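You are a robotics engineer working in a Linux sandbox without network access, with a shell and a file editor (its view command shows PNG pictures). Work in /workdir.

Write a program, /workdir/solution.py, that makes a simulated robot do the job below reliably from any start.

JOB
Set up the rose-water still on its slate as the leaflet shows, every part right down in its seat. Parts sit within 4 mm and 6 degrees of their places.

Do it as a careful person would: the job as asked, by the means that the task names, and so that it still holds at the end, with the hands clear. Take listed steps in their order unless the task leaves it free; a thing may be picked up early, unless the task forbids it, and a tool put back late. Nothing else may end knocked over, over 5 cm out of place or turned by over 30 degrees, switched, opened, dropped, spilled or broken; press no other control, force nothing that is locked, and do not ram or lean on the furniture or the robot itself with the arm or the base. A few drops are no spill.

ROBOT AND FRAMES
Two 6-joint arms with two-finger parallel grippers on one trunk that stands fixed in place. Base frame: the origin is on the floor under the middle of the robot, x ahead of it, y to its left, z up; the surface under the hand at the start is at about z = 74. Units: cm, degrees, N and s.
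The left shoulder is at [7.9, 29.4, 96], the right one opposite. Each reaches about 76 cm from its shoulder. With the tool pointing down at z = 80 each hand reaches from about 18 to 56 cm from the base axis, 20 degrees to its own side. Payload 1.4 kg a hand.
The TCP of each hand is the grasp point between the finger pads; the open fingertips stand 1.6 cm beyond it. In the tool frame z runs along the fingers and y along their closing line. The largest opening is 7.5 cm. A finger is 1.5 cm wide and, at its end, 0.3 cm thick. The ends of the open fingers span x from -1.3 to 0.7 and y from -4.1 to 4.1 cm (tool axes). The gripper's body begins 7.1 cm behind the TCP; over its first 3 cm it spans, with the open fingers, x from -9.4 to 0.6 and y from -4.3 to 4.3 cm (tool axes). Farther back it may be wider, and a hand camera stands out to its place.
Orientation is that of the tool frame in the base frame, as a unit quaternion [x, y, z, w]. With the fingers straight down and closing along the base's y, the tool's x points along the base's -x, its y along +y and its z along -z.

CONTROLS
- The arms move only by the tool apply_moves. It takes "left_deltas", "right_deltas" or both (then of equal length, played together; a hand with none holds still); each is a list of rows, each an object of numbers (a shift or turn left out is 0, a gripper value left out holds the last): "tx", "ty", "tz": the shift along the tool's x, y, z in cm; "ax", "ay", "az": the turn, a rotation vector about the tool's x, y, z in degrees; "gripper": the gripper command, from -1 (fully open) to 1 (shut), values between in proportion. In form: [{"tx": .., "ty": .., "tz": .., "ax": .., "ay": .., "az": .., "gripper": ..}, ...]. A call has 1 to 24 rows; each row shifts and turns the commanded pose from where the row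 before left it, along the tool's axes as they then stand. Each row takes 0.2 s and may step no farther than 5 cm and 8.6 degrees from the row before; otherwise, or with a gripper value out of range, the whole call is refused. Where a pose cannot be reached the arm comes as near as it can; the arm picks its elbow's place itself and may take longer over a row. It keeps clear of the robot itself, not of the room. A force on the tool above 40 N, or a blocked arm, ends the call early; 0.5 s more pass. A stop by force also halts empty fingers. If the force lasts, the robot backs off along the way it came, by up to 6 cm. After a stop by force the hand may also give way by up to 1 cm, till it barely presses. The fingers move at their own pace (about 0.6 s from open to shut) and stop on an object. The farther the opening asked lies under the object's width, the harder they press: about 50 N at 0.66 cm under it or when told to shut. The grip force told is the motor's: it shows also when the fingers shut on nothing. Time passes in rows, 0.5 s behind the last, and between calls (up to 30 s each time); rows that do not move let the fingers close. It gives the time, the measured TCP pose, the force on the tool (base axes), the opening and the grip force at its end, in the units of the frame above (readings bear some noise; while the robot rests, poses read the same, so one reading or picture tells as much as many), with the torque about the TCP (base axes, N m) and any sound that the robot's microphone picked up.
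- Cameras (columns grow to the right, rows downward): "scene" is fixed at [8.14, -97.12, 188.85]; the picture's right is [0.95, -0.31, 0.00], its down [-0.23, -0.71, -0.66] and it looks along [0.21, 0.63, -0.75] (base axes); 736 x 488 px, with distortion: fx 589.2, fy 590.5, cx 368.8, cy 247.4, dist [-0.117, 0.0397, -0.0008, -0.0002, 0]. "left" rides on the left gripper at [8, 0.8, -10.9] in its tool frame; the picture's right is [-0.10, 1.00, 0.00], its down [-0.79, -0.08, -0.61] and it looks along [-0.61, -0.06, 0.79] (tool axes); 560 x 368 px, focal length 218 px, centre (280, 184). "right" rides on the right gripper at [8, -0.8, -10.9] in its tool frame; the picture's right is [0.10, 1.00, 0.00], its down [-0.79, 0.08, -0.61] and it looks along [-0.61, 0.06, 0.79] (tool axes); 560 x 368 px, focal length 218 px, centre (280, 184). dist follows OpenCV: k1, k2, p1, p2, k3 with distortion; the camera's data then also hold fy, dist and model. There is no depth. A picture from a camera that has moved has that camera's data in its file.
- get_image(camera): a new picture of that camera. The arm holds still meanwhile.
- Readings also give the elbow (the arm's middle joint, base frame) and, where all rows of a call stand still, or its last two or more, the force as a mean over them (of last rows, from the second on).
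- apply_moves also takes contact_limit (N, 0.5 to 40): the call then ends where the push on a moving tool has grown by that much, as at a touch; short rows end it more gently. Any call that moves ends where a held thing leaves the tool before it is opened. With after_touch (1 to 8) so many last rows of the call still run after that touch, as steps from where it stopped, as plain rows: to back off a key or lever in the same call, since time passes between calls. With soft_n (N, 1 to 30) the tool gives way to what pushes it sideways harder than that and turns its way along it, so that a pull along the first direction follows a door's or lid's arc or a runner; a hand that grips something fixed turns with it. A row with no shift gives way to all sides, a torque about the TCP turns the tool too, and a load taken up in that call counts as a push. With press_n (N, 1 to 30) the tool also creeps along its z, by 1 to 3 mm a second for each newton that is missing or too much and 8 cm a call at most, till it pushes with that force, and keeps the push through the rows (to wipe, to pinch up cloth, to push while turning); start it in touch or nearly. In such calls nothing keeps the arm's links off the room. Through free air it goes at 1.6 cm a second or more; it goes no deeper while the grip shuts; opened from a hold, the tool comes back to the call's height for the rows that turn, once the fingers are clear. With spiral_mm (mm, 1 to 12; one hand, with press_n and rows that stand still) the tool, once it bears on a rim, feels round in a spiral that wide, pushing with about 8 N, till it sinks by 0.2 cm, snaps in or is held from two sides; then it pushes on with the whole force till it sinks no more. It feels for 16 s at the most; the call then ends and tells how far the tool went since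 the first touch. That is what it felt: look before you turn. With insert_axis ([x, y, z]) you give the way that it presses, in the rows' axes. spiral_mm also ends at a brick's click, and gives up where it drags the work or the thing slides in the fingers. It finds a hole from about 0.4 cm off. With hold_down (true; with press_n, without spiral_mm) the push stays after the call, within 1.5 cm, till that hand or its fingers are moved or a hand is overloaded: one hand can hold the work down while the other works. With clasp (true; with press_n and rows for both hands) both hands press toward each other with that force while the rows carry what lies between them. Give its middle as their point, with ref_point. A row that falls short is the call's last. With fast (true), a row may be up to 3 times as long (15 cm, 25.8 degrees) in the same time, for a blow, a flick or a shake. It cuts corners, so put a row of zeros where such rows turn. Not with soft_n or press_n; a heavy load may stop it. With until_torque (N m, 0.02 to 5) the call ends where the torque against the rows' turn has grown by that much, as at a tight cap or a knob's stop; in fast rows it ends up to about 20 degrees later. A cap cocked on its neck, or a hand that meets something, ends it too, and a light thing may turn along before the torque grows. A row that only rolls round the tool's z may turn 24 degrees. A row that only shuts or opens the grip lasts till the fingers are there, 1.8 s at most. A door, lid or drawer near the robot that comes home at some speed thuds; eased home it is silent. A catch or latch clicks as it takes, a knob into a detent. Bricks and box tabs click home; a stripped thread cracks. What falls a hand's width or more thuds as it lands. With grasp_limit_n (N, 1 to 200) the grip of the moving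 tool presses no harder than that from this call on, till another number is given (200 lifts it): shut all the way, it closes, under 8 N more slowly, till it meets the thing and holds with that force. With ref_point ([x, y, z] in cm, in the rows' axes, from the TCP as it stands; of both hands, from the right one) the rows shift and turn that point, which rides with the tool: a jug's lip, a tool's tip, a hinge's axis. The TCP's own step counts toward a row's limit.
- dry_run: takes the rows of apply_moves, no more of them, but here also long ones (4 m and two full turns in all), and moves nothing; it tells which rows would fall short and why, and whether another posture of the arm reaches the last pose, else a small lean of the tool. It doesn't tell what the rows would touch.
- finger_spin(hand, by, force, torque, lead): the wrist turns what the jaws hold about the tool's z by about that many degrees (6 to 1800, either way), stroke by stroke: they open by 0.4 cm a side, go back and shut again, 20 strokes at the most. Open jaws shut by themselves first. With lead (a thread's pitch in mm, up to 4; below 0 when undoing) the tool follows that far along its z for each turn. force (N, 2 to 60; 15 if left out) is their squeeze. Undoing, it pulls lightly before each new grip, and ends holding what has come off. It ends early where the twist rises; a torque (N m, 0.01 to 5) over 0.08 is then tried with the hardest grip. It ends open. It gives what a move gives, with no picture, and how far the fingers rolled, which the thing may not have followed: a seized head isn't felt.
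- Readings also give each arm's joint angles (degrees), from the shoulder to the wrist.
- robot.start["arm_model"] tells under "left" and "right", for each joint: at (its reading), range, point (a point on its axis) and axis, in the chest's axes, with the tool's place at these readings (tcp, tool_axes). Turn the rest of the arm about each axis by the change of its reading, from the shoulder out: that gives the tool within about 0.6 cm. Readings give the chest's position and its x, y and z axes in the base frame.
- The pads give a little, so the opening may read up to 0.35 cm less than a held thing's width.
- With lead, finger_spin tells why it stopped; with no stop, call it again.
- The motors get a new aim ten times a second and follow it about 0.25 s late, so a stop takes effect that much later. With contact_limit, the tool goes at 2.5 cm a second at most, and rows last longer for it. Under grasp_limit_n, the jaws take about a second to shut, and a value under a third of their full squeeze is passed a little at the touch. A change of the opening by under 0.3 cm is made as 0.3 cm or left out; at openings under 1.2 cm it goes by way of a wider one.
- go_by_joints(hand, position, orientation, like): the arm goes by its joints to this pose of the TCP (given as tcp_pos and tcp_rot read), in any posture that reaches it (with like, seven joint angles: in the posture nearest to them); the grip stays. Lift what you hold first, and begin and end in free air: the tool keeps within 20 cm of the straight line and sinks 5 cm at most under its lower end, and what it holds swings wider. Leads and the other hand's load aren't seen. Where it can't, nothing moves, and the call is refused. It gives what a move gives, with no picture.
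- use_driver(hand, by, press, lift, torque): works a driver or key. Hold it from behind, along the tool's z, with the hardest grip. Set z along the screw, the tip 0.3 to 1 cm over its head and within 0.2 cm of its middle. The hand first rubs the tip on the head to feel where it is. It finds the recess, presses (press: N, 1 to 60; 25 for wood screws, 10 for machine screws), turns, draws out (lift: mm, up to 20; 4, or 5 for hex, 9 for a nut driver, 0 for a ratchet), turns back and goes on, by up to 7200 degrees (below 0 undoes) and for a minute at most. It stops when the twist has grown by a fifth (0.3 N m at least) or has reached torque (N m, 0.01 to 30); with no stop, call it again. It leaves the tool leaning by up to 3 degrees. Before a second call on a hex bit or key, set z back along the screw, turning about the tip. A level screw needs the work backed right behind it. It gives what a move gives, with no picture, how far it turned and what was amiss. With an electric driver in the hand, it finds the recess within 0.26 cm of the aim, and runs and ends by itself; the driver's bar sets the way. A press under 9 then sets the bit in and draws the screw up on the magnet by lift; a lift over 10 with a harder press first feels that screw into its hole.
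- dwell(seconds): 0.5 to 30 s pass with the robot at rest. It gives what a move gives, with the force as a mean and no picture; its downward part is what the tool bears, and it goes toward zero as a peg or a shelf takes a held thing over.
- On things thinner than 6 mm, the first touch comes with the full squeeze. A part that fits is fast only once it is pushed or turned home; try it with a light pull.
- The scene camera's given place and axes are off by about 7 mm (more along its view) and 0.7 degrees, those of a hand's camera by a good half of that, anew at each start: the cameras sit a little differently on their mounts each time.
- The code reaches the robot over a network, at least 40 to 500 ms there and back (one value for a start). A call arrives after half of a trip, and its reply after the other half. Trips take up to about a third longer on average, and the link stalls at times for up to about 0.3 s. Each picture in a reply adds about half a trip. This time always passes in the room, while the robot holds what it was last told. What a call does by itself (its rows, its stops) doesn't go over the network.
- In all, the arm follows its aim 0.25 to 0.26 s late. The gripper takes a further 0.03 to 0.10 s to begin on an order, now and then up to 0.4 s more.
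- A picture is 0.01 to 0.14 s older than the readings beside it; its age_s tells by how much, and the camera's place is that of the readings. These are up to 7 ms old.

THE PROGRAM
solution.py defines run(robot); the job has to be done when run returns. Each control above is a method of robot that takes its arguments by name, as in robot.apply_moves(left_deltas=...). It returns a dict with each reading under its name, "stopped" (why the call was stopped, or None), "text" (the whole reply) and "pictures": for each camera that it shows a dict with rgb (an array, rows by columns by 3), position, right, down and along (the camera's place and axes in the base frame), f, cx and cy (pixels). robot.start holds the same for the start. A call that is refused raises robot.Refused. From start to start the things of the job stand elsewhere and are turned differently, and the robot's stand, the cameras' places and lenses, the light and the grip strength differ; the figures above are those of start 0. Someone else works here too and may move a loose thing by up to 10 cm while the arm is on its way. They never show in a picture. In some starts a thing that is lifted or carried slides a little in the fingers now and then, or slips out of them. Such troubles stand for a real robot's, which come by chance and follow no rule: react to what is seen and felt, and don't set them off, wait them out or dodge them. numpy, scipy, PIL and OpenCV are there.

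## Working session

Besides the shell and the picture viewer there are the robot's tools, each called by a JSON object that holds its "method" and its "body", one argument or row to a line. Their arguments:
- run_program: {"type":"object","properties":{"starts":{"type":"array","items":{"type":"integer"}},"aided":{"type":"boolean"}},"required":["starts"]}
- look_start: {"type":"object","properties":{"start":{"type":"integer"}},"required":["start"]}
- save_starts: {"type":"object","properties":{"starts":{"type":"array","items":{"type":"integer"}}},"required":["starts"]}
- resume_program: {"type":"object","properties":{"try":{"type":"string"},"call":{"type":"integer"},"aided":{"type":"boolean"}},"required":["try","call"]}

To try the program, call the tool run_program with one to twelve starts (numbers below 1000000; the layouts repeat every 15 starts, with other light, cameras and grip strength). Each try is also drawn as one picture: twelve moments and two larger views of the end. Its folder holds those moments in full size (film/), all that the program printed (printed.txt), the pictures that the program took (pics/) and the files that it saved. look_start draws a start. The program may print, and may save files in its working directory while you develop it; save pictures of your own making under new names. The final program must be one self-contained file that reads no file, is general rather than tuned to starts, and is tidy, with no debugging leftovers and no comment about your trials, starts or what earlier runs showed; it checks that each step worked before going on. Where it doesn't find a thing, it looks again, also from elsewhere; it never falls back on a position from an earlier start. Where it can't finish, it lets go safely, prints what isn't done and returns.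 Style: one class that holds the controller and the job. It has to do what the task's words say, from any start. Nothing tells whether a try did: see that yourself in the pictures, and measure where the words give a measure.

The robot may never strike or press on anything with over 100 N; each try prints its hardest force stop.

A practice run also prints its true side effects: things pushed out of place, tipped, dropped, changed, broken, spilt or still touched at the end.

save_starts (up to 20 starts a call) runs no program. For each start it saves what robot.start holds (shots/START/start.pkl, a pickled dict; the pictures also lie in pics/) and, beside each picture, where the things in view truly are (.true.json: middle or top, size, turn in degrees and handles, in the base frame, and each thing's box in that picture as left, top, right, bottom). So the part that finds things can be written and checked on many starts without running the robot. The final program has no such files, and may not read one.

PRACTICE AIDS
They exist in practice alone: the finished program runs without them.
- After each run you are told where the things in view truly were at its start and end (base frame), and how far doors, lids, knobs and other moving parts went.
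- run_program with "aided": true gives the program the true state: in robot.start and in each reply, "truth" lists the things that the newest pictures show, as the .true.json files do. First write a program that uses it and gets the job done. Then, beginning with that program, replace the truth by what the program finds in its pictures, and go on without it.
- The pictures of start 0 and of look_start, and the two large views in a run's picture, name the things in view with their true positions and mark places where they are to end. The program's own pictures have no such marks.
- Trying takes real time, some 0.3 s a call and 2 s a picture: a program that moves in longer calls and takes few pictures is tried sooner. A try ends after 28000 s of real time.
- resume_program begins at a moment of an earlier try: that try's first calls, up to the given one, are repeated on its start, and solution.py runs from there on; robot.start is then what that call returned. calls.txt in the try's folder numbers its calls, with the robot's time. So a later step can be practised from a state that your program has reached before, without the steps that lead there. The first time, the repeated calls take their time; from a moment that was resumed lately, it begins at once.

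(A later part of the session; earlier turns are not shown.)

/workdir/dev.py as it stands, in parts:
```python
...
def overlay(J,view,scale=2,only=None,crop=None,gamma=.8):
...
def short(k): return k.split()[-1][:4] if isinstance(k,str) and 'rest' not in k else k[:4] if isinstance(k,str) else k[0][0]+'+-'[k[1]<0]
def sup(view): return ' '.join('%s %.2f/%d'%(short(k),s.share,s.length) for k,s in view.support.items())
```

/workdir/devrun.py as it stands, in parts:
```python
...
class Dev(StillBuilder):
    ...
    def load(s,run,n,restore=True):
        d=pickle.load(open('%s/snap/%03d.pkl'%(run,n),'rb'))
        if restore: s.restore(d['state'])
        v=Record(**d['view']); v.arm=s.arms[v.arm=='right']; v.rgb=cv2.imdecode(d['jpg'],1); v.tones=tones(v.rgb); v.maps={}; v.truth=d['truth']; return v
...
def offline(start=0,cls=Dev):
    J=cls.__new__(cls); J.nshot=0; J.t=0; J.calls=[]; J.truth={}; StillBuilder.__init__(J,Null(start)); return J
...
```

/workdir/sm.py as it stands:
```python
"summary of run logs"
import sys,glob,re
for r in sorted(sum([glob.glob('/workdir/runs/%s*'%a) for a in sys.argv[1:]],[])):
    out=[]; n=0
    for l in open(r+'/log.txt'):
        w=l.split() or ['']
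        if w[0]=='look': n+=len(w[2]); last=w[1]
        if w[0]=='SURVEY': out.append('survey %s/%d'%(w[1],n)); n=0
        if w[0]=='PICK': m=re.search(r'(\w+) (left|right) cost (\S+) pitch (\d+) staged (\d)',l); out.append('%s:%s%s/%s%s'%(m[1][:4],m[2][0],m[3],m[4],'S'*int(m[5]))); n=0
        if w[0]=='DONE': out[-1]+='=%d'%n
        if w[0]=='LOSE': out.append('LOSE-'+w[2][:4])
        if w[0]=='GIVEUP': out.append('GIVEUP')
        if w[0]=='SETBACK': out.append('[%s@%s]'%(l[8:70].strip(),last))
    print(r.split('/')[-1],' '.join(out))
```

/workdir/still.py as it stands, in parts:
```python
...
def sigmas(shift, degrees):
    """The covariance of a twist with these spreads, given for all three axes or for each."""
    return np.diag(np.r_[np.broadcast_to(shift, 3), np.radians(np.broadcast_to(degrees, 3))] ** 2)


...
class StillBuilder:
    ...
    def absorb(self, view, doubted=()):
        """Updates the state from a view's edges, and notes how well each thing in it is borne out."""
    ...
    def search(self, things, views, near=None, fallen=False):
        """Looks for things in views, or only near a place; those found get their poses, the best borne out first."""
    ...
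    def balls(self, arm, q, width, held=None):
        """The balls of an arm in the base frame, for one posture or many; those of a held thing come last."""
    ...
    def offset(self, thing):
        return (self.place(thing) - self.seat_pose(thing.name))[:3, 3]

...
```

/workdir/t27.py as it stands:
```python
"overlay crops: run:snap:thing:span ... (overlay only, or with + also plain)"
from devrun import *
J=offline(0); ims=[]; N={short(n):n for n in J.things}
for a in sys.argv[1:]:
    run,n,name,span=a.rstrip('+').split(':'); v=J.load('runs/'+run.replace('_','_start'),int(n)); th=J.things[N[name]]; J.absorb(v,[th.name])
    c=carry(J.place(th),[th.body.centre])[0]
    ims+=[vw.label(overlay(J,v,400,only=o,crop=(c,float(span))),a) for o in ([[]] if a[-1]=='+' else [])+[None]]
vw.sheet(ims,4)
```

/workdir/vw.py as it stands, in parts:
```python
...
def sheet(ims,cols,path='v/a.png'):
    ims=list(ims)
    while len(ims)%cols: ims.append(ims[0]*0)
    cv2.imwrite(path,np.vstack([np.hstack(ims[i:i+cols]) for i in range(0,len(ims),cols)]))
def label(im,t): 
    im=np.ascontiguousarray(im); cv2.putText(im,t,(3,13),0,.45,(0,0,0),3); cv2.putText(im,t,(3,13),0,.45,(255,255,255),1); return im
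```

{"method": "run_program", "body": {
  "starts": [24,25,26,27,28,29],
  "aided": true
}}

```text
start 24: the program ran to its end; ended at 1157 s after 602 calls; force stops 0; side effects: none; picture: runs/021_start24/film.png
truly, at the start (base frame, cm): spirit burner middle [46.1, 14.9, 75.6], turned -92.0 degrees; wick holder middle [68.1, -25.1, 77.9], turned -79.0 degrees; black stove ring middle [67.1, 22.4, 78.0], turned -86.0 degrees; copper boiler middle [49.2, 39.2, 78.4], turned -41.0 degrees; petal sieve middle [55.6, 16.5, 75.4], turned 7.0 degrees; petal column middle [73.8, 35.6, 76.9], turned -179.0 degrees; copper helmet middle [43.9, 23.6, 77.4], turned -92.0 degrees; receiving bottle middle [44.1, -18.9, 77.3], turned -12.0 degrees; steel drip cone middle [52.5, -30.7, 75.9], turned -9.0 degrees; black tripod middle [52.8, -46.2, 79.9], turned 32.0 degrees; cooler pot middle [38.0, -36.9, 77.8], turned 131.0 degrees; cooling coil middle [72.1, -55.8, 79.9], turned 94.0 degrees; vapour pipe middle [44.2, -1.1, 79.7], turned -68.0 degrees; dial thermometer middle [51.4, -23.7, 75.5], turned -59.0 degrees; stepped rest middle [44.2, -1.1, 77.4], turned -68.0 degrees
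truly, at the end (base frame, cm): black stove ring middle [59.9, 2.5, 79.8], turned -109.0 degrees; copper boiler middle [60.0, 2.5, 87.2], turned -90.0 degrees; petal column middle [60.1, 2.5, 93.7], turned 157.0 degrees; copper helmet middle [60.2, 2.5, 99.2], turned -111.0 degrees; receiving bottle middle [59.8, -13.5, 79.1], turned -15.0 degrees; steel drip cone middle [59.9, -13.5, 82.5], turned 32.0 degrees; black tripod middle [59.8, -13.6, 81.7], turned 30.0 degrees; cooler pot middle [59.8, -13.6, 90.8], turned 180.0 degrees; cooling coil middle [59.8, -13.5, 91.7], turned 129.0 degrees; vapour pipe middle [60.0, -5.5, 101.5], turned -92.0 degrees; dial thermometer middle [60.3, 2.5, 106.6], turned -39.0 degrees
Setback: the spirit burner won't go into its seat.
Setback: the spirit burner won't go into its seat.
The still is set up.
CHECK ['helm [ 0.4  0.  -0. ] tilt 0', 'ther [0.5 0.  0. ] tilt 0'] looks 237

start 25: the program ran to its end; ended at 943 s after 501 calls; force stops 0; side effects: none; picture: runs/021_start25/film.png
truly, at the start (base frame, cm): spirit burner middle [46.8, 19.3, 75.6], turned 5.0 degrees; wick holder middle [66.3, -25.0, 77.9], turned -92.0 degrees; black stove ring middle [59.2, 21.1, 78.0], turned -90.0 degrees; copper boiler middle [42.4, 34.9, 78.4], turned -78.0 degrees; petal sieve middle [69.0, 6.7, 75.4], turned -19.0 degrees; petal column middle [72.2, 30.3, 76.9], turned -21.0 degrees; copper helmet middle [35.3, 22.3, 77.4], turned -93.0 degrees; receiving bottle middle [32.3, -31.1, 77.3], turned 138.0 degrees; steel drip cone middle [54.0, -46.1, 75.9], turned -88.0 degrees; black tripod middle [40.2, -46.2, 79.9], turned 55.0 degrees; cooler pot middle [46.9, -28.3, 77.8], turned 149.0 degrees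; cooling coil middle [69.9, -48.7, 79.9], turned -60.0 degrees; vapour pipe middle [34.7, -7.6, 79.7], turned -98.0 degrees; dial thermometer middle [69.0, -6.2, 75.5], turned -31.0 degrees; stepped rest middle [34.7, -7.6, 77.4], turned -98.0 degrees; slate base middle [54.8, -5.0, 75.3], turned -90.0 degrees
truly, at the end (base frame, cm): black stove ring middle [54.9, 2.6, 79.8], turned -111.0 degrees; copper boiler middle [55.0, 2.6, 87.2], turned -90.0 degrees; petal column middle [55.0, 2.6, 93.7], turned -53.0 degrees; copper helmet middle [55.0, 2.6, 99.2], turned -81.0 degrees; receiving bottle middle [54.9, -13.4, 79.1], turned 127.0 degrees; steel drip cone middle [54.9, -13.4, 82.5], turned -18.0 degrees; black tripod middle [54.7, -13.4, 81.7], turned 150.0 degrees; cooler pot middle [54.7, -13.4, 90.8], turned 165.0 degrees; cooling coil middle [54.8, -13.5, 91.7], turned -20.0 degrees; vapour pipe middle [54.8, -5.4, 101.5], turned -90.0 degrees; dial thermometer middle [54.8, 2.6, 106.6], turned -8.0 degrees; drilled rest middle [66.0, -34.8, 75.7], turned -91.0 degrees; stepped rest middle [34.6, -7.7, 77.4], turned -98.0 degrees
The still is set up.
CHECK all good looks 196

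start 26: the program ran to its end; ended at 958 s after 551 calls; force stops 0; side effects: none; picture: runs/021_start26/film.png
truly, at the start (base frame, cm): spirit burner middle [41.9, 22.5, 75.6], turned -13.0 degrees; wick holder middle [61.8, -12.0, 77.9], turned -90.0 degrees; black stove ring middle [62.5, 37.8, 78.0], turned 8.0 degrees; copper boiler middle [46.6, 42.5, 78.4], turned -79.0 degrees; petal sieve middle [47.8, 58.0, 75.4], turned 143.0 degrees; petal column middle [79.1, 40.3, 76.9], turned -148.0 degrees; copper helmet middle [33.2, 39.7, 77.4], turned -92.0 degrees; receiving bottle middle [39.2, -16.6, 77.3], turned -5.0 degrees; steel drip cone middle [61.7, -39.7, 75.9], turned -18.0 degrees; black tripod middle [37.9, -32.5, 79.9], turned 123.0 degrees; cooler pot middle [48.8, -14.9, 77.8], turned 140.0 degrees; cooling coil middle [69.7, -10.2, 79.9], turned -92.0 degrees; vapour pipe middle [34.9, 5.1, 79.7], turned -93.0 degrees; dial thermometer middle [69.2, -23.4, 75.5], turned 164.0 degrees; stepped rest middle [34.9, 5.1, 77.4], turned -93.0 degrees; slate base middle [54.8, 10.0, 75.3], turned -90.0 degrees
truly, at the end (base frame, cm): spirit burner middle [54.7, 17.6, 77.4], turned -12.0 degrees; black stove ring middle [54.7, 17.6, 79.8], turned 5.0 degrees; copper boiler middle [54.7, 17.7, 87.2], turned -88.0 degrees; petal column middle [54.7, 17.7, 93.7], turned -177.0 degrees; copper helmet middle [54.6, 17.7, 99.2], turned -131.0 degrees; receiving bottle middle [54.8, 1.5, 79.1], turned 5.0 degrees; black tripod middle [54.8, 1.5, 81.7], turned 150.0 degrees; cooler pot middle [54.7, 1.5, 90.8], turned 166.0 degrees; cooling coil middle [54.7, 1.6, 91.7], turned -77.0 degrees; vapour pipe middle [54.6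, 9.6, 101.5], turned -90.0 degrees; dial thermometer middle [54.6, 17.7, 106.6], turned -167.0 degrees; stepped rest middle [34.8, 5.2, 77.4], turned -93.0 degrees
Setback: the right hand can't reach there.
Setback: the cooler pot can't be seated as it is held.
The still is set up.
CHECK all good looks 218

start 27: the program ran to its end; ended at 988 s after 492 calls; force stops 0; side effects: none; picture: runs/021_start27/film.png
truly, at the start (base frame, cm): spirit burner middle [42.5, 20.6, 75.6], turned -102.0 degrees; wick holder middle [61.6, -14.9, 77.9], turned -90.0 degrees; black stove ring middle [57.4, 30.6, 78.0], turned -112.0 degrees; copper boiler middle [40.7, 56.5, 78.4], turned 46.0 degrees; petal sieve middle [62.0, 52.4, 75.4], turned 145.0 degrees; petal column middle [77.8, 42.1, 76.9], turned -118.0 degrees; copper helmet middle [33.4, 24.3, 77.4], turned 6.0 degrees; receiving bottle middle [42.4, 4.7, 77.3], turned -76.0 degrees; steel drip cone middle [55.8, -21.1, 75.9], turned -139.0 degrees; black tripod middle [46.4, -33.0, 79.9], turned -72.0 degrees; cooler pot middle [44.9, -16.2, 77.8], turned 7.0 degrees; cooling coil middle [77.5, -25.1, 79.9], turned -172.0 degrees; vapour pipe middle [34.9, 1.5, 79.7], turned -83.0 degrees; dial thermometer middle [30.5, -22.0, 75.5], turned -160.0 degrees; stepped rest middle [34.9, 1.5, 77.4], turned -83.0 degrees; slate base middle [54.8, 5.0, 75.3], turned -90.0 degrees
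truly, at the end (base frame, cm): black stove ring middle [54.9, 12.6, 79.8], turned -126.0 degrees; copper boiler middle [54.9, 12.7, 87.2], turned -90.0 degrees; petal column middle [54.9, 12.7, 93.7], turned -148.0 degrees; copper helmet middle [55.0, 12.8, 99.2], turned -4.0 degrees; receiving bottle middle [54.8, -3.4, 79.1], turned -116.0 degrees; steel drip cone middle [54.7, -3.4, 82.5], turned -119.0 degrees; black tripod middle [54.9, -3.5, 81.7], turned -90.0 degrees; cooler pot middle [54.9, -3.4, 90.8], turned 30.0 degrees; cooling coil middle [54.9, -3.4, 91.7], turned -142.0 degrees; vapour pipe middle [54.9, 4.8, 101.5], turned -90.0 degrees; dial thermometer middle [55.0, 12.8, 106.6], turned -120.0 degrees; drilled rest middle [61.6, -24.7, 75.7], turned -90.0 degrees
The still is set up.
CHECK ['helm [ 0.2  0.3 -0. ] tilt 0', 'ther [0.2 0.3 0. ] tilt 0'] looks 190

start 28: the program ran to its end; ended at 914 s after 484 calls; force stops 0; side effects: none; picture: runs/021_start28/film.png
truly, at the start (base frame, cm): spirit burner middle [35.6, 22.3, 75.6], turned 54.0 degrees; wick holder middle [61.2, -17.0, 77.9], turned -88.0 degrees; black stove ring middle [59.8, 31.2, 78.0], turned -94.0 degrees; copper boiler middle [47.6, 51.9, 78.4], turned -36.0 degrees; petal sieve middle [48.5, 28.9, 75.4], turned 66.0 degrees; petal column middle [79.6, 32.8, 76.9], turned 148.0 degrees; copper helmet middle [37.0, 33.4, 77.4], turned -110.0 degrees; receiving bottle middle [41.1, -23.3, 77.3], turned 6.0 degrees; steel drip cone middle [36.8, -16.8, 75.9], turned -128.0 degrees; black tripod middle [49.0, -35.8, 79.9], turned -82.0 degrees; cooler pot middle [50.7, -21.9, 77.8], turned 14.0 degrees; cooling coil middle [77.6, -27.4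, 79.9], turned -33.0 degrees; vapour pipe middle [35.7, 3.3, 79.7], turned -75.0 degrees; dial thermometer middle [38.5, -33.0, 75.5], turned 95.0 degrees; stepped rest middle [35.7, 3.3, 77.4], turned -75.0 degrees; slate base middle [54.8, 5.0, 75.3], turned -90.0 degrees
truly, at the end (base frame, cm): black stove ring middle [54.9, 12.6, 79.8], turned -107.0 degrees; copper boiler middle [54.8, 12.6, 87.2], turned -89.0 degrees; petal column middle [54.8, 12.6, 93.7], turned 130.0 degrees; copper helmet middle [54.8, 12.6, 99.2], turned -135.0 degrees; receiving bottle middle [54.8, -3.4, 79.1], turned 20.0 degrees; black tripod middle [54.9, -3.5, 81.7], turned -90.0 degrees; cooler pot middle [54.8, -3.4, 90.8], turned 15.0 degrees; cooling coil middle [54.9, -3.4, 91.7], turned -6.0 degrees; vapour pipe middle [54.9, 4.6, 101.5], turned -90.0 degrees; dial thermometer middle [54.9, 12.6, 106.6], turned 135.0 degrees; stepped rest middle [35.6, 3.3, 77.4], turned -75.0 degrees; drilled rest middle [61.5, -26.8, 75.7], turned -88.0 degrees
The still is set up.
CHECK all good looks 190

start 29: the program ran to its end; ended at 1096 s after 560 calls; force stops 0; side effects: none; picture: runs/021_start29/film.png
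truly, at the start (base frame, cm): spirit burner middle [49.3, 32.3, 75.6], turned -140.0 degrees; wick holder middle [61.8, -17.0, 77.9], turned -90.0 degrees; black stove ring middle [66.2, 28.7, 78.0], turned 0.0 degrees; copper boiler middle [39.4, 46.0, 78.4], turned -178.0 degrees; petal sieve middle [56.8, 50.7, 75.4], turned 26.0 degrees; petal column middle [76.1, 43.3, 76.9], turned -68.0 degrees; copper helmet middle [38.4, 27.7, 77.4], turned -57.0 degrees; receiving bottle middle [33.2, -19.4, 77.3], turned -165.0 degrees; steel drip cone middle [47.6, -23.6, 75.9], turned 110.0 degrees; black tripod middle [38.3, -35.0, 79.9], turned 163.0 degrees; cooler pot middle [51.4, -36.3, 77.8], turned -104.0 degrees; cooling coil middle [71.9, -41.7, 79.9], turned -135.0 degrees; vapour pipe middle [40.0, -3.5, 79.7], turned -82.0 degrees; dial thermometer middle [54.2, -24.4, 75.5], turned 38.0 degrees; stepped rest middle [40.0, -3.5, 77.4], turned -82.0 degrees; slate base middle [54.8, 5.0, 75.3], turned -90.0 degrees
truly, at the end (base frame, cm): black stove ring middle [54.8, 12.5, 79.8], turned -6.0 degrees; copper boiler middle [54.8, 12.4, 87.2], turned 95.0 degrees; petal column middle [54.7, 12.4, 93.7], turned -99.0 degrees; copper helmet middle [54.6, 12.5, 99.2], turned -77.0 degrees; receiving bottle middle [54.8, -3.4, 79.1], turned -160.0 degrees; black tripod middle [54.8, -3.5, 81.7], turned 150.0 degrees; cooler pot middle [54.9, -3.5, 90.8], turned -46.0 degrees; cooling coil middle [54.9, -3.5, 91.7], turned -96.0 degrees; vapour pipe middle [54.7, 4.5, 101.5], turned -89.0 degrees; dial thermometer middle [54.5, 12.5, 106.6], turned 68.0 degrees; drilled rest middle [61.8, -26.7, 75.7], turned -90.0 degrees
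Setback: the spirit burner isn't where it was.
Setback: the spirit burner isn't where it was.
The still is set up.
CHECK all good looks 219
```

```bash
cd /workdir && python3 sm.py 021 | cut -c1-700; sed -n '/INSERT spirit/,/DONE spirit/p' runs/021_start24/log.txt | cut -c1-170 | head -60
```

```text
021_start24 survey 220/0 burn:l1.7/35 [the spirit burner won't go into its seat@36**] [the spirit burner won't go into its seat@55**] burn:l1.9/45=12 bott:r0.3/44=12 LOSE-stov hold:r2.4/50=16 cone:r0.2/40=12 ring:l1.0/39=12 trip:r0.4/35=12 boil:l1.4/43=12 pot:r0.7/29=12 siev:l1.8/44=12 coil:r1.6/59=16 colu:l1.8/53=12 helm:l1.0/55=12 pipe:r0.5/49=12 ther:l4.3/59=12
021_start25 survey 225/0 ther:r2.9/44S burn:l1.2/39=12 bott:r0.4/34=12 hold:r2.2/45=12 cone:r1.0/29=12 ring:l0.6/34=12 trip:r0.3/35=12 boil:l1.4/44=12 pot:r0.6/30=12 siev:l2.9/50=12 coil:r1.0/53=16 colu:l1.6/48=12 helm:l0.9/45=12 pipe:r0.2/40=12 ther:r1.5/13=16
021_start26 survey 209/0 burn:l0.9/39=12 bott:r0.5/49=12 hold:l2.3/54=12 cone:r0.6/49=12 ring:l0.7/34=12 trip:r0.5/39=12 boil:l1.4/34=12 pot:r0.9/34 [the right hand can't reach there@120] [the cooler pot can't be seated as it is held@121] pot:r0.9/35=12 siev:l1.5/40=12 coil:r1.0/52=16 colu:l3.5/68=12 helm:l0.7/35=12 pipe:l0.4/33=12 ther:r1.9/44S ther:r1.7/22=12
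021_start27 survey 228/0 burn:l1.0/34=12 bott:r0.5/40=12 hold:r2.4/50=12 cone:r1.0/29=12 ring:l0.4/30=12 trip:r0.4/34=12 boil:l1.7/33=12 pot:r0.7/29=16 siev:l1.9/45=12 coil:r2.0/67=16 colu:l2.7/63=12 helm:l0.7/34=12 pipe:l0.5/41=12 ther:l0.5/44=12
021_start28 survey 216/0 burn:l0.9/35=16 bott:r0.4/45=12 hold:r2.6/45=12 cone:r0.2/44=12 ring:l0.5/30=12 trip:r0.4/35=12 boil:l1.4/33=12 pot:r0.7/29=12 siev:l1.4/39=12 coil:r2.0/67=16 colu:l3.1/63=12 helm:l0.7/35=12 pipe:l0.4/38=12 ther:l2.0/55=12
021_start29 survey 217/0 burn:l1.0/39 [the spirit burner isn't where it was@15] LOSE-burn burn:l1.0/39 [the spirit burner isn't where it was@21] LOSE-boil LOSE-burn LOSE-siev burn:l1.2/34=16 bott:r0.4/39=12 hold:r2.5/54=12 cone:r0.3/39=12 ring:l0.8/35=12 trip:r0.4/35=12 boil:l1.6/33=12 pot:r0.7/34=16 siev:l1.7/45=12 coil:r1.2/60=16 colu:l2.3/59=12 helm:l0.7/40=12 pipe:l0.4/41=12 ther:r0.9/34S ther:r1.4/17=12
INSERT spirit burner
 look 19 l 0.58/126 off [ 0.01 -0.04  3.04] tilt 0.5 true c[59.8, 2.4, 80.3] foot 78.6 tilt 0
 look 20 r 0.53/17 off [ 0.02 -0.1   3.06] tilt 0.5 true c[59.8, 2.4, 80.3] foot 78.7 tilt 0
  glide err [ 0.1  -0.05  0.35] 0.4 off [ 0.1  -0.06  2.55] tilt 0.4
  glide err [-0.11 -0.06  0.02] 0.3 off [-0.11 -0.07  1.32] tilt 0.3
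 look 22 lr 0.58/125 0.57/16 off [-0.06 -0.05  1.27] tilt 0.2 true c[59.7, 2.4, 78.5] foot 76.9 tilt 0
  glide err [-0.15  0.07 -0.08] 0.4 off [-0.16  0.07  0.72] tilt 0.4
  glide err [-0.01  0.02  0.02] 0.1 off [-0.01  0.02  0.27] tilt 0.0
  rub off [0.16 0.23 0.41] tilt 0.4
  rub off [0.21 0.22 0.42] tilt 0.3
 look 24 lr 0.56/131 0.51/16 off [0.24 0.25 0.35] tilt 0.2 true c[59.9, 2.5, 77.5] foot 75.9 tilt 0
  glide err [-0.09  0.06 -0.28] 0.2 off [-0.09  0.06  1.92] tilt 0.2
  glide err [ 0.08 -0.06  0.14] 0.2 off [ 0.09 -0.06  1.44] tilt 0.2
 look 26 lr 0.58/125 0.54/16 off [ 0.11 -0.09  1.43] tilt 0.1 true c[59.9, 2.4, 78.7] foot 77.1 tilt 0
  glide err [ 0.11 -0.02  0.26] 0.2 off [ 0.11 -0.02  1.06] tilt 0.1
  glide err [-0.02 -0.02 -0.01] 0.2 off [-0.02 -0.02  0.24] tilt 0.1
  rub off [0.13 0.24 0.38] tilt 0.1
  rub off [0.18 0.29 0.37] tilt 0.2
 look 28* lr 0.55/119 0.52/16 off [0.17 0.23 0.34] tilt 0.1 true c[59.8, 2.5, 77.5] foot 75.9 tilt 0
  glide err [-0.09  0.02 -0.28] 0.2 off [-0.09  0.01  1.92] tilt 0.2
  glide err [ 0.16 -0.09  0.05] 0.4 off [ 0.17 -0.1   1.35] tilt 0.3
 look 30 lr 0.59/127 0.51/16 off [ 0.23 -0.09  1.35] tilt 0.2 true c[60.0, 2.4, 78.6] foot 77.0 tilt 0
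  glide err [-0.08  0.06 -0.14] 0.1 off [-0.08  0.06  0.66] tilt 0.1
  glide err [-0.01  0.08  0.01] 0.1 off [-0.02  0.08  0.26] tilt 0.1
  rub off [0.1  0.2  0.42] tilt 0.2
  rub off [0.14 0.31 0.35] tilt 0.6
 look 32** lr 0.54/117 0.49/16 off [0.13 0.29 0.35] tilt 0.4 true c[59.8, 2.5, 77.5] foot 75.9 tilt 1
  glide err [-0.07  0.01 -0.12] 0.2 off [-0.07  0.01  2.08] tilt 0.1
  glide err [0.13 0.01 0.38] 0.4 off [0.14 0.01 1.68] tilt 0.3
 look 34 lr 0.60/127 0.58/16 off [ 0.16 -0.02  1.64] tilt 0.1 true c[59.9, 2.4, 78.9] foot 77.3 tilt 0
  glide err [0.1  0.04 0.14] 0.3 off [0.09 0.04 0.94] tilt 0.1
  glide err [-0.02 -0.12  0.03] 0.1 off [-0.02 -0.12  0.28] tilt 0.1
  rub off [0.09 0.23 0.32] tilt 0.3
  rub off [0.18 0.19 0.34] tilt 0.4
 look 36** lr 0.54/121 0.49/16 off [0.16 0.14 0.33] tilt 0.2 true c[59.9, 2.5, 77.5] foot 75.9 tilt 0
  glide err [-0.32  0.06 -0.45] 0.9 off [-0.34  0.07  2.55] tilt 0.9
SETBACK the spirit burner won't go into its seat
 look 37 l 0.58/126 off [-0.31  0.14  2.44] tilt 1.4 true c[59.5, 2.6, 79.6] foot 78.0 tilt 1
INSERT spirit burner
 look 38 l 0.58/128 off [0.17 0.03 3.11] tilt 0.6 true c[59.9, 2.4, 80.4] foot 78.7 tilt 1
 look 39 r 0.55/16 off [ 0.16 -0.01  3.14] tilt 0.6 true c[59.9, 2.4, 80.4] foot 78.7 tilt 1
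  glide err [-0.36  0.05 -0.41] 0.4 off [-0.37  0.06  1.78] tilt 0.4
  glide err [ 0.04  0.1  -0.12] 0.3 off [0.03 0.1  1.18] tilt 0.3
 look 41 lr 0.58/128 0.53/16 off [0.05 0.04 1.22] tilt 0.2 true c[59.8, 2.5, 78.5] foot 76.9 tilt 0
  glide err [ 0.04 -0.04 -0.01] 0.2 off [ 0.04 -0.04  0.79] tilt 0.3
  glide err [-0.18 -0.05 -0.09] 0.2 off [-0.18 -0.05  0.16] tilt 0.2
  rub off [0.08 0.11 0.32] tilt 0.2
  rub off [0.14 0.13 0.31] tilt 0.1
 look 43** lr 0.54/115 0.51/16 off [0.13 0.09 0.3 ] tilt 0.2 true c[59.9, 2.5, 77.5] foot 75.9 tilt 0
  glide err [-0.12  0.1  -0.19] 0.2 off [-0.13  0.1   2.01] tilt 0.2
  glide err [ 0.02 -0.11  0.01] 0.2 off [ 0.02 -0.11  1.31] tilt 0.2
 look 45 lr 0.59/126 0.54/16 off [ 0.19 -0.18  1.32] tilt 0.2 true c[60.0, 2.4, 78.6] foot 77.0 tilt 0
  glide err [0.05 0.03 0.02] 0.1 off [0.05 0.03 0.82] tilt 0.1
  glide err [-0.11 -0.01 -0.06] 0.1 off [-0.11 -0.01  0.19] tilt 0.1
  rub off [0.07 0.15 0.34] tilt 0.4
  rub off [0.1  0.13 0.33] tilt 0.5
 look 47 lr 0.56/124 0.54/16 off [0.11 0.08 0.31] tilt 0.2 true c[59.9, 2.5, 77.5] foot 75.9 tilt 0
  glide err [ 0.07 -0.17  0.26] 0.3 off [ 0.07 -0.17  2.46] tilt 0.3
  glide err [ 0.04 -0.05  0.13] 0.5 off [ 0.05 -0.06  1.43] tilt 0.5
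 look 49 lr 0.59/125 0.52/16 off [ 0.12 -0.02  1.42] tilt 0.3 true c[59.9, 2.5, 78.7] foot 77.1 tilt 0
```

```bash
cd /workdir && cat > t30.py <<'EOF'
"per part: estimated z offset at the last held look and after release, tilt"
import sys,glob,re,numpy as np
FOOT=dict(burn=75.8,bott=75.8,ring=75.8,trip=75.8,hold=78,cone=80.6,boil=82.8,pot=87,siev=89.8,coil=85.8,colu=90.8,helm=95.8,pipe=96.4,ther=105)
R={k:[] for k in FOOT}
for r in sorted(sum([glob.glob('/workdir/runs/%s*'%a) for a in sys.argv[1:]],[])):
    L=[]
    for l in open(r+'/log.txt'):
        m=re.search(r'look \S+ \w+ (.*) off \[(.*?)\] tilt (\S+) true .* foot (\S+) tilt (\d+)',l)
        if m: L.append((np.array(m[2].split(),float),float(m[3]),float(m[4]),int(m[5]),m[1]))
        if l.startswith('DONE'):
            k=l.split(' off')[0].split()[-1][:4]; a,b=L[-2:]
            R[k].append('%+.2f/%+.2f/%.1f/%.2f'%(a[0][2]-a[2]+FOOT[k],b[0][2]-b[2]+FOOT[k],b[1],np.hypot(*b[0][:2]))+('' if abs(b[2]-FOOT[k])<.15 and b[3]<2 else '!'))
for k,v in R.items(): print(k,*v)
EOF
python3 t30.py 021; python3 t27.py 021_24:24:burn:14+ 021_24:23:burn:11+
```

```text
burn +0.16/+0.14/0.7/0.11 +0.20/+0.15/1.1/0.07 +0.14/+0.13/1.4/0.09 +0.20/+0.15/1.4/0.04 +0.20/+0.17/1.1/0.06 +0.19/+0.18/1.1/0.06
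bott +0.10/+0.10/0.3/0.03 +0.08/+0.09/0.3/0.12 +0.16/+0.09/0.2/0.05 +0.14/+0.11/0.6/0.03 +0.15/+0.12/0.3/0.05 +0.10/+0.10/0.7/0.04
ring +0.04/+0.07/0.5/0.04 +0.07/+0.11/0.3/0.04 +0.06/+0.11/0.6/0.06 +0.05/+0.08/0.3/0.07 +0.13/+0.09/0.2/0.04 +0.14/+0.14/0.5/0.09
trip +0.02/+0.01/0.2/0.02 -0.04/-0.04/0.0/0.05 +0.07/+0.04/0.3/0.06 +0.07/-0.01/0.3/0.05 +0.07/+0.06/0.0/0.06 +0.04/-0.01/0.4/0.01
hold +0.03/-0.08/0.5/0.08 -0.07/-0.07/0.3/0.00 -0.02/-0.09/0.0/0.06 -0.06/-0.10/0.3/0.02 -0.09/-0.11/0.4/0.06 -0.06/-0.12/0.9/0.07
cone -0.04/-0.04/0.5/0.11 -0.01/-0.02/0.7/0.07 +0.01/-0.05/0.6/0.11 -0.04/-0.05/0.6/0.04 -0.10/-0.09/0.3/0.02 -0.04/-0.05/0.2/0.08
boil +0.13/-0.01/1.1/0.01 +0.02/-0.04/0.9/0.04 +0.15/+0.00/1.2/0.06 +0.12/-0.04/1.3/0.19 +0.14/+0.04/0.8/0.11 +0.13/+0.01/1.1/0.04
pot +0.16/+0.06/1.8/0.21 +0.18/+0.14/0.8/0.05 +0.18/+0.11/1.9/0.20 +0.12/+0.16/2.0/0.16 +0.10/+0.15/1.9/0.08 +0.20/+0.12/1.9/0.06
siev +0.10/+0.00/0.7/0.07 +0.00/+0.00/0.9/0.06 +0.00/+0.00/0.8/0.02 +0.02/+0.05/0.7/0.08 -0.03/+0.04/0.6/0.07 +0.09/+0.01/0.6/0.10
coil -0.12/-0.13/1.6/0.07 +0.02/-0.23/0.4/0.04 -0.02/-0.06/0.4/0.12 -0.23/-0.13/0.9/0.01 +0.02/-0.02/0.5/0.02 -0.05/-0.06/1.5/0.08
colu +0.02/+0.01/1.3/0.04 -0.08/-0.12/1.8/0.06 +0.12/-0.10/0.8/0.02 +0.03/-0.08/0.6/0.04 +0.04/+0.10/1.5/0.04 +0.19/-0.05/1.1/0.02
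helm +0.08/-0.04/0.8/0.04 +0.12/+0.08/0.8/0.04 +0.07/+0.06/0.5/0.01 +0.10/+0.05/0.8/0.06 +0.09/-0.05/0.4/0.09 +0.06/+0.02/0.9/0.03
pipe +0.15/-0.02/0.6/0.06 +0.05/-0.02/0.2/0.09 +0.04/-0.01/1.3/0.08 +0.10/+0.02/0.4/0.13 +0.02/+0.04/0.1/0.14 +0.14/+0.02/0.4/0.04
ther +0.01/-0.04/0.3/0.09 -0.10/-0.08/0.6/0.07 -0.01/-0.06/0.9/0.10 -0.03/-0.07/0.4/0.08 -0.04/-0.06/0.5/0.05 -0.12/-0.10/0.6/0.01
```

View /workdir/v/a.png

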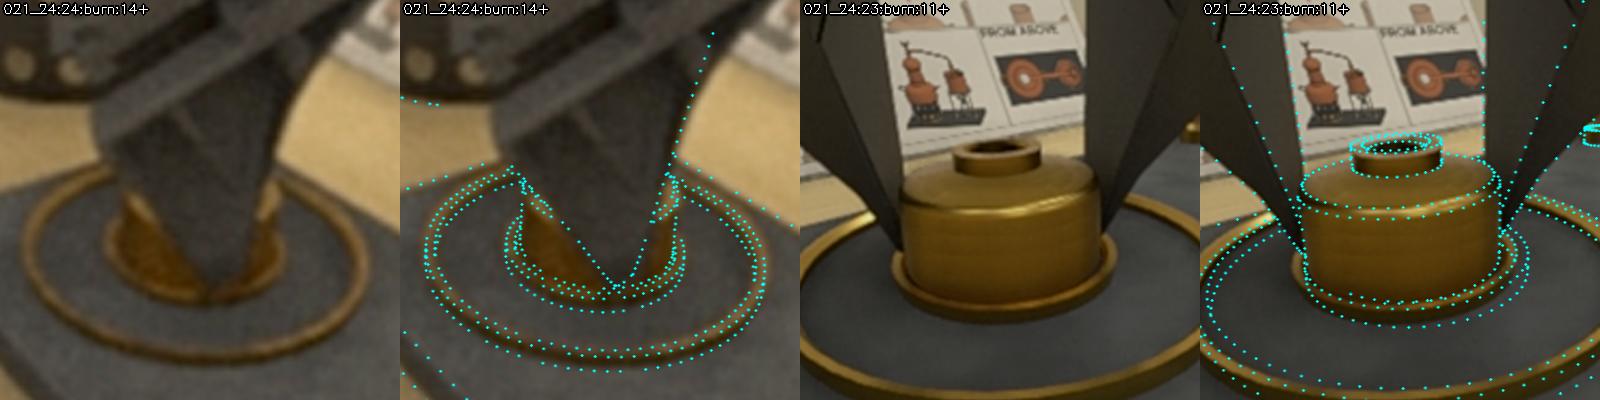

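```bash
cd /workdir && cat > t31.py <<'EOF'
"replay looks with optional extra wander: run n..."
from devrun import *
J=offline(0); run='runs/'+sys.argv[1].replace('_','_start')
for n in map(int,sys.argv[2:]):
    for k in (0,1,2):
        v=J.load(run,n); th=[a.held for a in J.arms if a.held][0]
        a=v.arm; at=np.arange(len(J.x))[a.at][WANDER]; J.P[np.ix_(at,at)]+=sigmas(.08,.3)*k*k
        J.absorb(v,[th.name]); print(n,k,J.offset(th),J.x[at][:3],np.degrees(J.x[at][3:]),' '.join('%s %.2f/%d'%(short(k),s.share,s.length) for k,s in v.support.items() if s.length>60))
EOF
python3 t31.py 021_24 19 21 23 27
```

```text
19 0 [ 0.01 -0.04  3.04] [ 0.03 -0.02 -0.01] [-0.08 -0.   -0.09] base 0.58/544 coil 0.65/61 burn 0.58/126
19 1 [ 0.   -0.04  3.04] [ 0.04 -0.02 -0.01] [-0.09 -0.01 -0.1 ] base 0.57/545 coil 0.65/61 burn 0.58/126
19 2 [ 0.01 -0.05  3.04] [ 0.03 -0.02 -0.01] [-0.1  -0.02 -0.09] base 0.58/543 coil 0.65/61 burn 0.58/126
21 0 [-0.08 -0.03  1.27] [ 0.03 -0.02 -0.  ] [-0.09  0.01 -0.09] base 0.56/490 burn 0.58/125
21 1 [-0.09 -0.02  1.27] [ 0.05 -0.02 -0.01] [-0.09  0.02 -0.09] base 0.57/490 burn 0.58/125
21 2 [-0.09 -0.02  1.27] [ 0.06 -0.03 -0.01] [-0.09  0.02 -0.1 ] base 0.57/490 burn 0.58/125
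23 0 [0.23 0.27 0.36] [ 0.04 -0.03 -0.01] [0.02 0.03 0.15] base 0.35/478 burn 0.56/131
23 1 [0.1  0.06 0.31] [ 0.09 -0.25  0.04] [0.01 0.09 0.13] base 0.57/477 burn 0.54/127
23 2 [0.1  0.01 0.29] [ 0.09 -0.31  0.07] [0.03 0.09 0.09] base 0.57/477 burn 0.55/129
27 0 [0.15 0.26 0.35] [ 0.04 -0.05 -0.02] [-0.01  0.07  0.16] base 0.43/477 burn 0.55/119
27 1 [0.07 0.07 0.3 ] [ 0.06 -0.24  0.03] [-0.02  0.09  0.13] base 0.57/479 burn 0.54/119
27 2 [0.07 0.02 0.28] [ 0.06 -0.3   0.06] [-0.02  0.08  0.1 ] base 0.57/479 burn 0.55/119
```

```bash
cd /workdir && sed -n '/PICK cooler/,/DONE cooler/p' runs/021_start26/log.txt | cut -c1-170 | head -36; sed -n '/PICK spirit/,/INSERT spirit/p' runs/021_start29/log.txt | cut -c1-220 | grep -v glide | head -40; grep -B3 -A8 LOSE runs/021_start24/log.txt | cut -c1-200
```

```text
PICK cooler pot right cost 0.9 pitch 34 staged 0 t=437
 look 99 r 0.56/200  true c[48.8, -14.9, 77.8] foot 74.0 tilt 0
  glide err [-0.05 -0.06  0.15] 0.5 
 look 100 r 0.59/212  true c[48.8, -14.9, 77.8] foot 74.0 tilt 0
  glide err [0.04 0.08 0.  ] 0.2 
 look 101 r 0.66/193  true c[48.8, -14.9, 77.8] foot 74.0 tilt 0
  glide err [-0.14 -0.11 -0.27] 0.3 
 look 102 r 0.61/193  true c[48.7, -15.1, 81.5] foot 77.6 tilt 1
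 width 0.34 gap 0.22
INSERT cooler pot
 look 103 r 0.64/191 off [-0.26 -0.15  3.17] tilt 0.4 true c[54.6, 1.4, 93.9] foot 90.0 tilt 1
 look 104 l 0.67/102 off [-0.15 -0.78  3.09] tilt 1.0 true c[54.9, 0.6, 93.8] foot 89.9 tilt 1
  glide err [ 0.7  -0.3   0.41] 1.8 off [ 0.94 -0.32  2.6 ] tilt 1.6
  glide err [ 0.24 -0.31 -0.49] 1.1 off [ 0.27 -0.41  0.8 ] tilt 1.1
 look 106 rl 0.64/194 0.64/126 off [ 0.49 -0.6   0.77] tilt 1.4 true c[55.4, 1.0, 91.5] foot 87.5 tilt 1 boil:0.28/83
  glide err [ 0.31 -0.57 -0.19] 0.6 off [ 0.34 -0.59  0.64] tilt 0.5
  glide err [ 0.29 -0.48  0.3 ] 0.8 off [ 0.38 -0.49  0.58] tilt 0.5
  rub off [ 0.36 -0.51  0.58] tilt 1.0
  rub off [ 0.38 -0.46  0.58] tilt 0.8
 look 108 rl 0.66/193 0.64/126 off [ 0.46 -0.43  0.68] tilt 0.5 true c[55.3, 1.1, 91.4] foot 87.6 tilt 1
  glide err [ 0.25 -0.31  0.27] 1.2 off [ 0.38 -0.38  2.45] tilt 1.1
  glide err [ 0.13 -0.31 -0.31] 0.8 off [ 0.17 -0.38  0.99] tilt 0.9
 look 110 rl 0.64/192 0.67/121 off [ 0.17 -0.37  0.97] tilt 1.1 true c[55.1, 1.2, 91.6] foot 87.8 tilt 1
  glide err [ 0.17 -0.2  -0.09] 0.5 off [ 0.18 -0.25  0.73] tilt 0.6
  glide err [ 0.17 -0.16  0.35] 0.7 off [ 0.25 -0.16  0.63] tilt 0.5
  rub off [ 0.01 -0.24  0.19] tilt 1.1
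 look 112 rl 0.70/167 0.62/118 off [-0.03 -0.08  0.28] tilt 1.2 true c[55.0, 1.4, 91.0] foot 87.1 tilt 1
  glide err [ 0.12 -0.42 -1.61] 2.1 off [-0.04 -0.54  0.61] tilt 2.2
  glide err [ 0.04 -0.44 -0.69] 0.9 off [ 0.01 -0.5   0.63] tilt 1.0
 look 114 rl 0.65/191 0.63/128 off [-0.01 -0.32  0.59] tilt 1.2 true c[55.1, 1.0, 91.2] foot 87.3 tilt 1
  glide err [ 0.04 -0.29 -0.31] 0.9 off [-0.02 -0.39  0.5 ] tilt 1.0
  glide err [-0.03 -0.32  0.22] 0.3 off [-0.03 -0.36  0.5 ] tilt 0.5
  rub off [-0.   -0.46  0.47] tilt 0.8
  rub off [ 0.02 -0.48  0.53] tilt 0.8
 look 116 rl 0.64/193 0.67/131 off [ 0.01 -0.33  0.62] tilt 0.7 true c[55.1, 0.8, 91.4] foot 87.5 tilt 1
  glide err [ 0.01 -0.68 -1.14] 2.2 off [-0.13 -0.85  1.05] tilt 2.4
PICK spirit burner left cost 1.0 pitch 39 staged 0 t=54
 look 15 l 0.34/102 0.36/102 0.37/101  true c[49.3, 32.3, 75.6] foot 74.0 tilt 0 boil:0.17/56 siev:0.09/25 boil:0.17/56 siev:0.09/25 boil:0.17/56 siev:0.09/25
SETBACK the spirit burner isn't where it was
LOSE spirit burner [49.48 32.72 74.15] [49.3, 32.3, 75.6]
 look 16 l   boil:0.05/137
 look 17 l   boil:0.05/165
 look 18 l  
 look 19 l   boil:0.05/166
SEARCH [49.49 32.72 74.  ] True [('burn', [49.5, 32.7, 74.2], 0, 0.65, 0.63, True), ('burn', [49.5, 32.7, 76.5], 177, 0.54, 0.58, False), ('burn', [48.8, 31.5, 76.5], 90, 0.51, 0.17, False), ('burn', [48.4, 33.9, 76.6], 
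PICK spirit burner left cost 1.0 pitch 39 staged 0 t=127
 look 20** l 0.48/103  true c[49.3, 32.3, 75.6] foot 74.0 tilt 0 boil:0.18/56 siev:0.28/29
 look 21 l 0.14/110 0.14/111 0.05/115  true c[49.3, 32.3, 75.6] foot 74.0 tilt 0 boil:0.10/49 burn:0.14/110 siev:0.17/45 boil:0.11/49 burn:0.14/111 siev:0.16/45 boil:0.10/49 burn:0.05/115 siev:0.17/45
SETBACK the spirit burner isn't where it was
LOSE copper boiler [39.32 46.24 74.09] [35.5, 38.3, 78.4]
LOSE spirit burner [49.47 32.71 74.16] [49.3, 32.3, 75.6]
LOSE petal sieve [56.82 51.17 74.01] [56.8, 50.7, 75.4]
 look 22 l  
 look 23 l  
 look 24 l  
 look 25 l  
SEARCH [39.4  46.31 74.  ] True [('boil', [35.4, 38.5, 74.2], 1, 0.49, 0.62, True), ('boil', [33.5, 38.8, 82.8], 179, 0.27, 0.14, False), ('boil', [38.9, 31.7, 73.9], 0, 0.25, 0.16, False), ('boil', [32.8, 35.6, 78.7], 6
 look 26 l  
 look 27 l  
 look 28 l  
 look 29 l  
SEARCH [49.49 32.72 74.  ] True [('burn', [49.5, 32.7, 74.1], 0, 0.65, 0.62, True), ('burn', [49.5, 32.6, 76.4], 177, 0.53, 0.57, False), ('burn', [48.8, 31.6, 76.4], 90, 0.51, 0.17, False), ('burn', [48.5, 34.9, 76.8], 
 look 30 l  
 look 31 l  
 look 32 l  
 look 33 l  
SEARCH [56.81 51.17 74.  ] True [('siev', [57.0, 51.2, 76.1], 129, 0.49, 0.2, False), ('siev', [56.8, 51.2, 74.0], 0, 0.46, 0.65, True), ('siev', [55.7, 49.6, 76.2], 129, 0.45, 0.17, False), ('siev', [56.2, 51.9, 76.1], 
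PICK spirit burner left cost 1.2 pitch 34 staged 0 t=217
 look 34 l 0.63/110  true c[49.3, 32.3, 75.6] foot 74.0 tilt 0
 look 35 l 0.66/129  true c[49.3, 32.3, 75.6] foot 74.0 tilt 0
 look 36 l 0.65/131  true c[49.3, 32.3, 75.6] foot 74.0 tilt 0
 look 37 l 0.64/131  true c[49.0, 32.3, 79.5] foot 77.8 tilt 1
 width 5.25 gap 5.4
INSERT spirit burner
  glide err [ 0.06  0.19 -0.14] 0.4 off [ 0.14 -0.1   0.14] tilt 0.2
 look 82** rl 0.52/80 0.55/28 off [0.03 0.01 0.1 ] tilt 0.3 true c[59.8, -13.5, 79.1] foot 75.8 tilt 0 ring:0.15/76
DONE receiving bottle off [0.03 0.01 0.1 ] tilt 0.3
LOSE black stove ring [66.13 22.9  74.06] [63.6, 27.8, 78.0]
 look 83 l off [0.03 0.01 0.08] tilt 0.6 
 look 84 l off [0.03 0.01 0.08] tilt 0.6 
 look 85 l off [0.03 0.02 0.09] tilt 0.5 
SEARCH [66.16 22.91 74.  ] True [('ring', [62.4, 28.4, 82.1], 178, 0.34, 0.41, False), ('ring', [62.6, 28.4, 74.1], 1, 0.32, 0.47, True), ('ring', [60.5, 33.5, 79.2], 89, 0.3, 0.12, False), ('ring', [
PICK wick holder right cost 2.4 pitch 50 staged 0 t=437
 look 86 r 0.60/37  true c[68.1, -25.1, 77.9] foot 76.4 tilt 0
  glide err [ 0.01 -0.02  0.03] 0.4 
 look 87 r 0.60/38  true c[68.1, -25.1, 77.9] foot 76.4 tilt 0
```

```bash
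cd /workdir && cat > t32.py <<'EOF'
"whole views with overlay: run:snap ..."
from devrun import *
J=offline(0); ims=[]
for a in sys.argv[1:]:
    run,n=a.split(':'); v=J.load('runs/'+run.replace('_','_start'),int(n)); ims.append(vw.label(overlay(J,v,1.0),a))
vw.sheet(ims,min(3,len(ims)))
EOF
python3 t32.py 021_29:15 021_29:20 021_29:21 021_26:103 021_26:104 021_26:106; grep -n "stopped\|keeps\|clear" runs/021_start26/calls.txt | head -5
```

```text
(no output)
```

View /workdir/v/a.png

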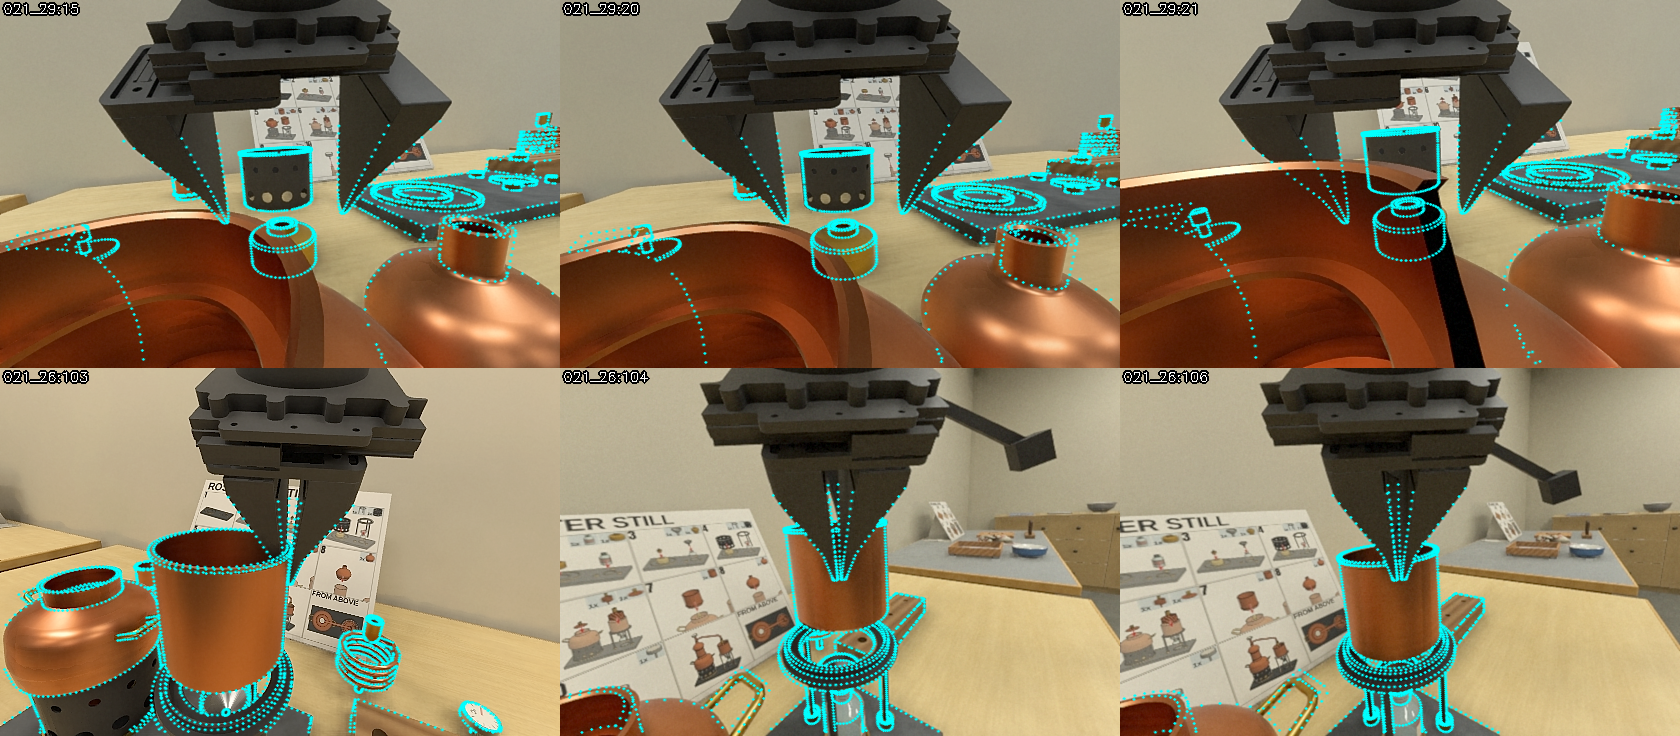

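```bash
cd /workdir && cat > t33.py <<'EOF'
"gap between the arms at looks: run a b"
from devrun import *
J=offline(0); run='runs/'+sys.argv[1].replace('_','_start')
for n in map(int,sys.argv[2:]):
    v=J.load(run,n); a,b=[J.balls(x,x.q,x.width) for x in J.arms]
    d=norm(a[:,None,:3]-b[:,:3],axis=2)-a[:,None,3]-b[:,3]; i,j=np.unravel_index(d.argmin(),d.shape)
    print(n,'gap %.1f'%d.min(),i,j,a[i],b[j],[x.q for x in J.arms],[(x.q-x.aim) for x in J.arms])
EOF
python3 t33.py 021_26 103 104 106 108 114; grep -n "get_image" runs/021_start26/calls.txt | sed -n '104p'; sed -n '258,262p' runs/021_start26/calls.txt | cut -c1-250; python3 - <<'EOF'
import pickle
d=pickle.load(open('/workdir/guard.pkl','rb')); print(type(d), len(d))
EOF
```

```text
103 gap 38.7 51 56 [ 32.86  37.05 108.01   1.28   0.99] [ 51.08  -0.32 104.43   1.7    1.2 ] [array([-24.35,  -6.46, 102.34,  68.98,  91.55,  -0.1 ]), array([30.52, 56.09, 27.37, 64.21, 98.84, 11.89])] [array([ 0.14,  0.74, -0.68, -0.05,  0.2 ,  0.11]), array([ 0.33, -0.37,  1.02,  0.75,  0.34,  0.1 ])]
104 gap 1.8 63 56 [ 48.76   2.84 107.43   1.7    1.2 ] [ 51.05  -0.67 104.32   1.7    1.2 ] [array([ 26.38,  27.19,  82.29,  29.51,  76.87, -15.91]), array([30.21, 55.55, 28.49, 63.94, 99.41, 11.43])] [array([-0.87, -1.13,  1.45,  1.06,  0.81,  0.23]), array([ 0.03, -0.92,  2.14,  0.49,  0.91, -0.36])]
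106 gap 2.0 63 74 [ 48.72   2.67 107.45   1.7    1.2 ] [ 51.33  -4.08 110.81   4.3    2.  ] [array([ 26.7 ,  27.26,  82.17,  29.47,  76.82, -15.93]), array([29.67, 56.61, 31.83, 58.84, 95.51,  5.53])] [array([-0.54, -1.06,  1.34,  1.01,  0.75,  0.21]), array([-0.26,  1.47, -0.55,  1.  ,  2.38, -0.68])]
108 gap 1.8 63 74 [ 48.63   2.72 107.4    1.7    1.2 ] [ 51.14  -3.97 110.56   4.3    2.  ] [array([ 26.68,  27.23,  82.17,  29.88,  77.  , -15.97]), array([29.98, 55.09, 35.22, 56.93, 96.67,  8.15])] [array([-0.56, -1.09,  1.33,  1.42,  0.94,  0.17]), array([-1.02, -0.8 ,  0.41,  0.43,  1.78, -0.94])]
114 gap 2.1 63 74 [ 48.55   2.61 107.5    1.7    1.2 ] [ 51.47  -4.28 110.7    4.3    2.  ] [array([ 26.74,  27.33,  81.91,  30.28,  76.27, -15.97]), array([29.56, 56.65, 31.89, 59.16, 94.09,  4.47])] [array([-0.5 , -0.99,  1.08,  1.82,  0.21,  0.17]), array([-1.09,  2.56, -0.1 ,  0.99,  3.67, -1.  ])]
261:261 475.1 s get_image
258 468.1 s apply_moves
259 473.9 s apply_moves
260 475.1 s apply_moves
261 475.1 s get_image
262 478.0 s apply_moves
<class 'list'> 220
```

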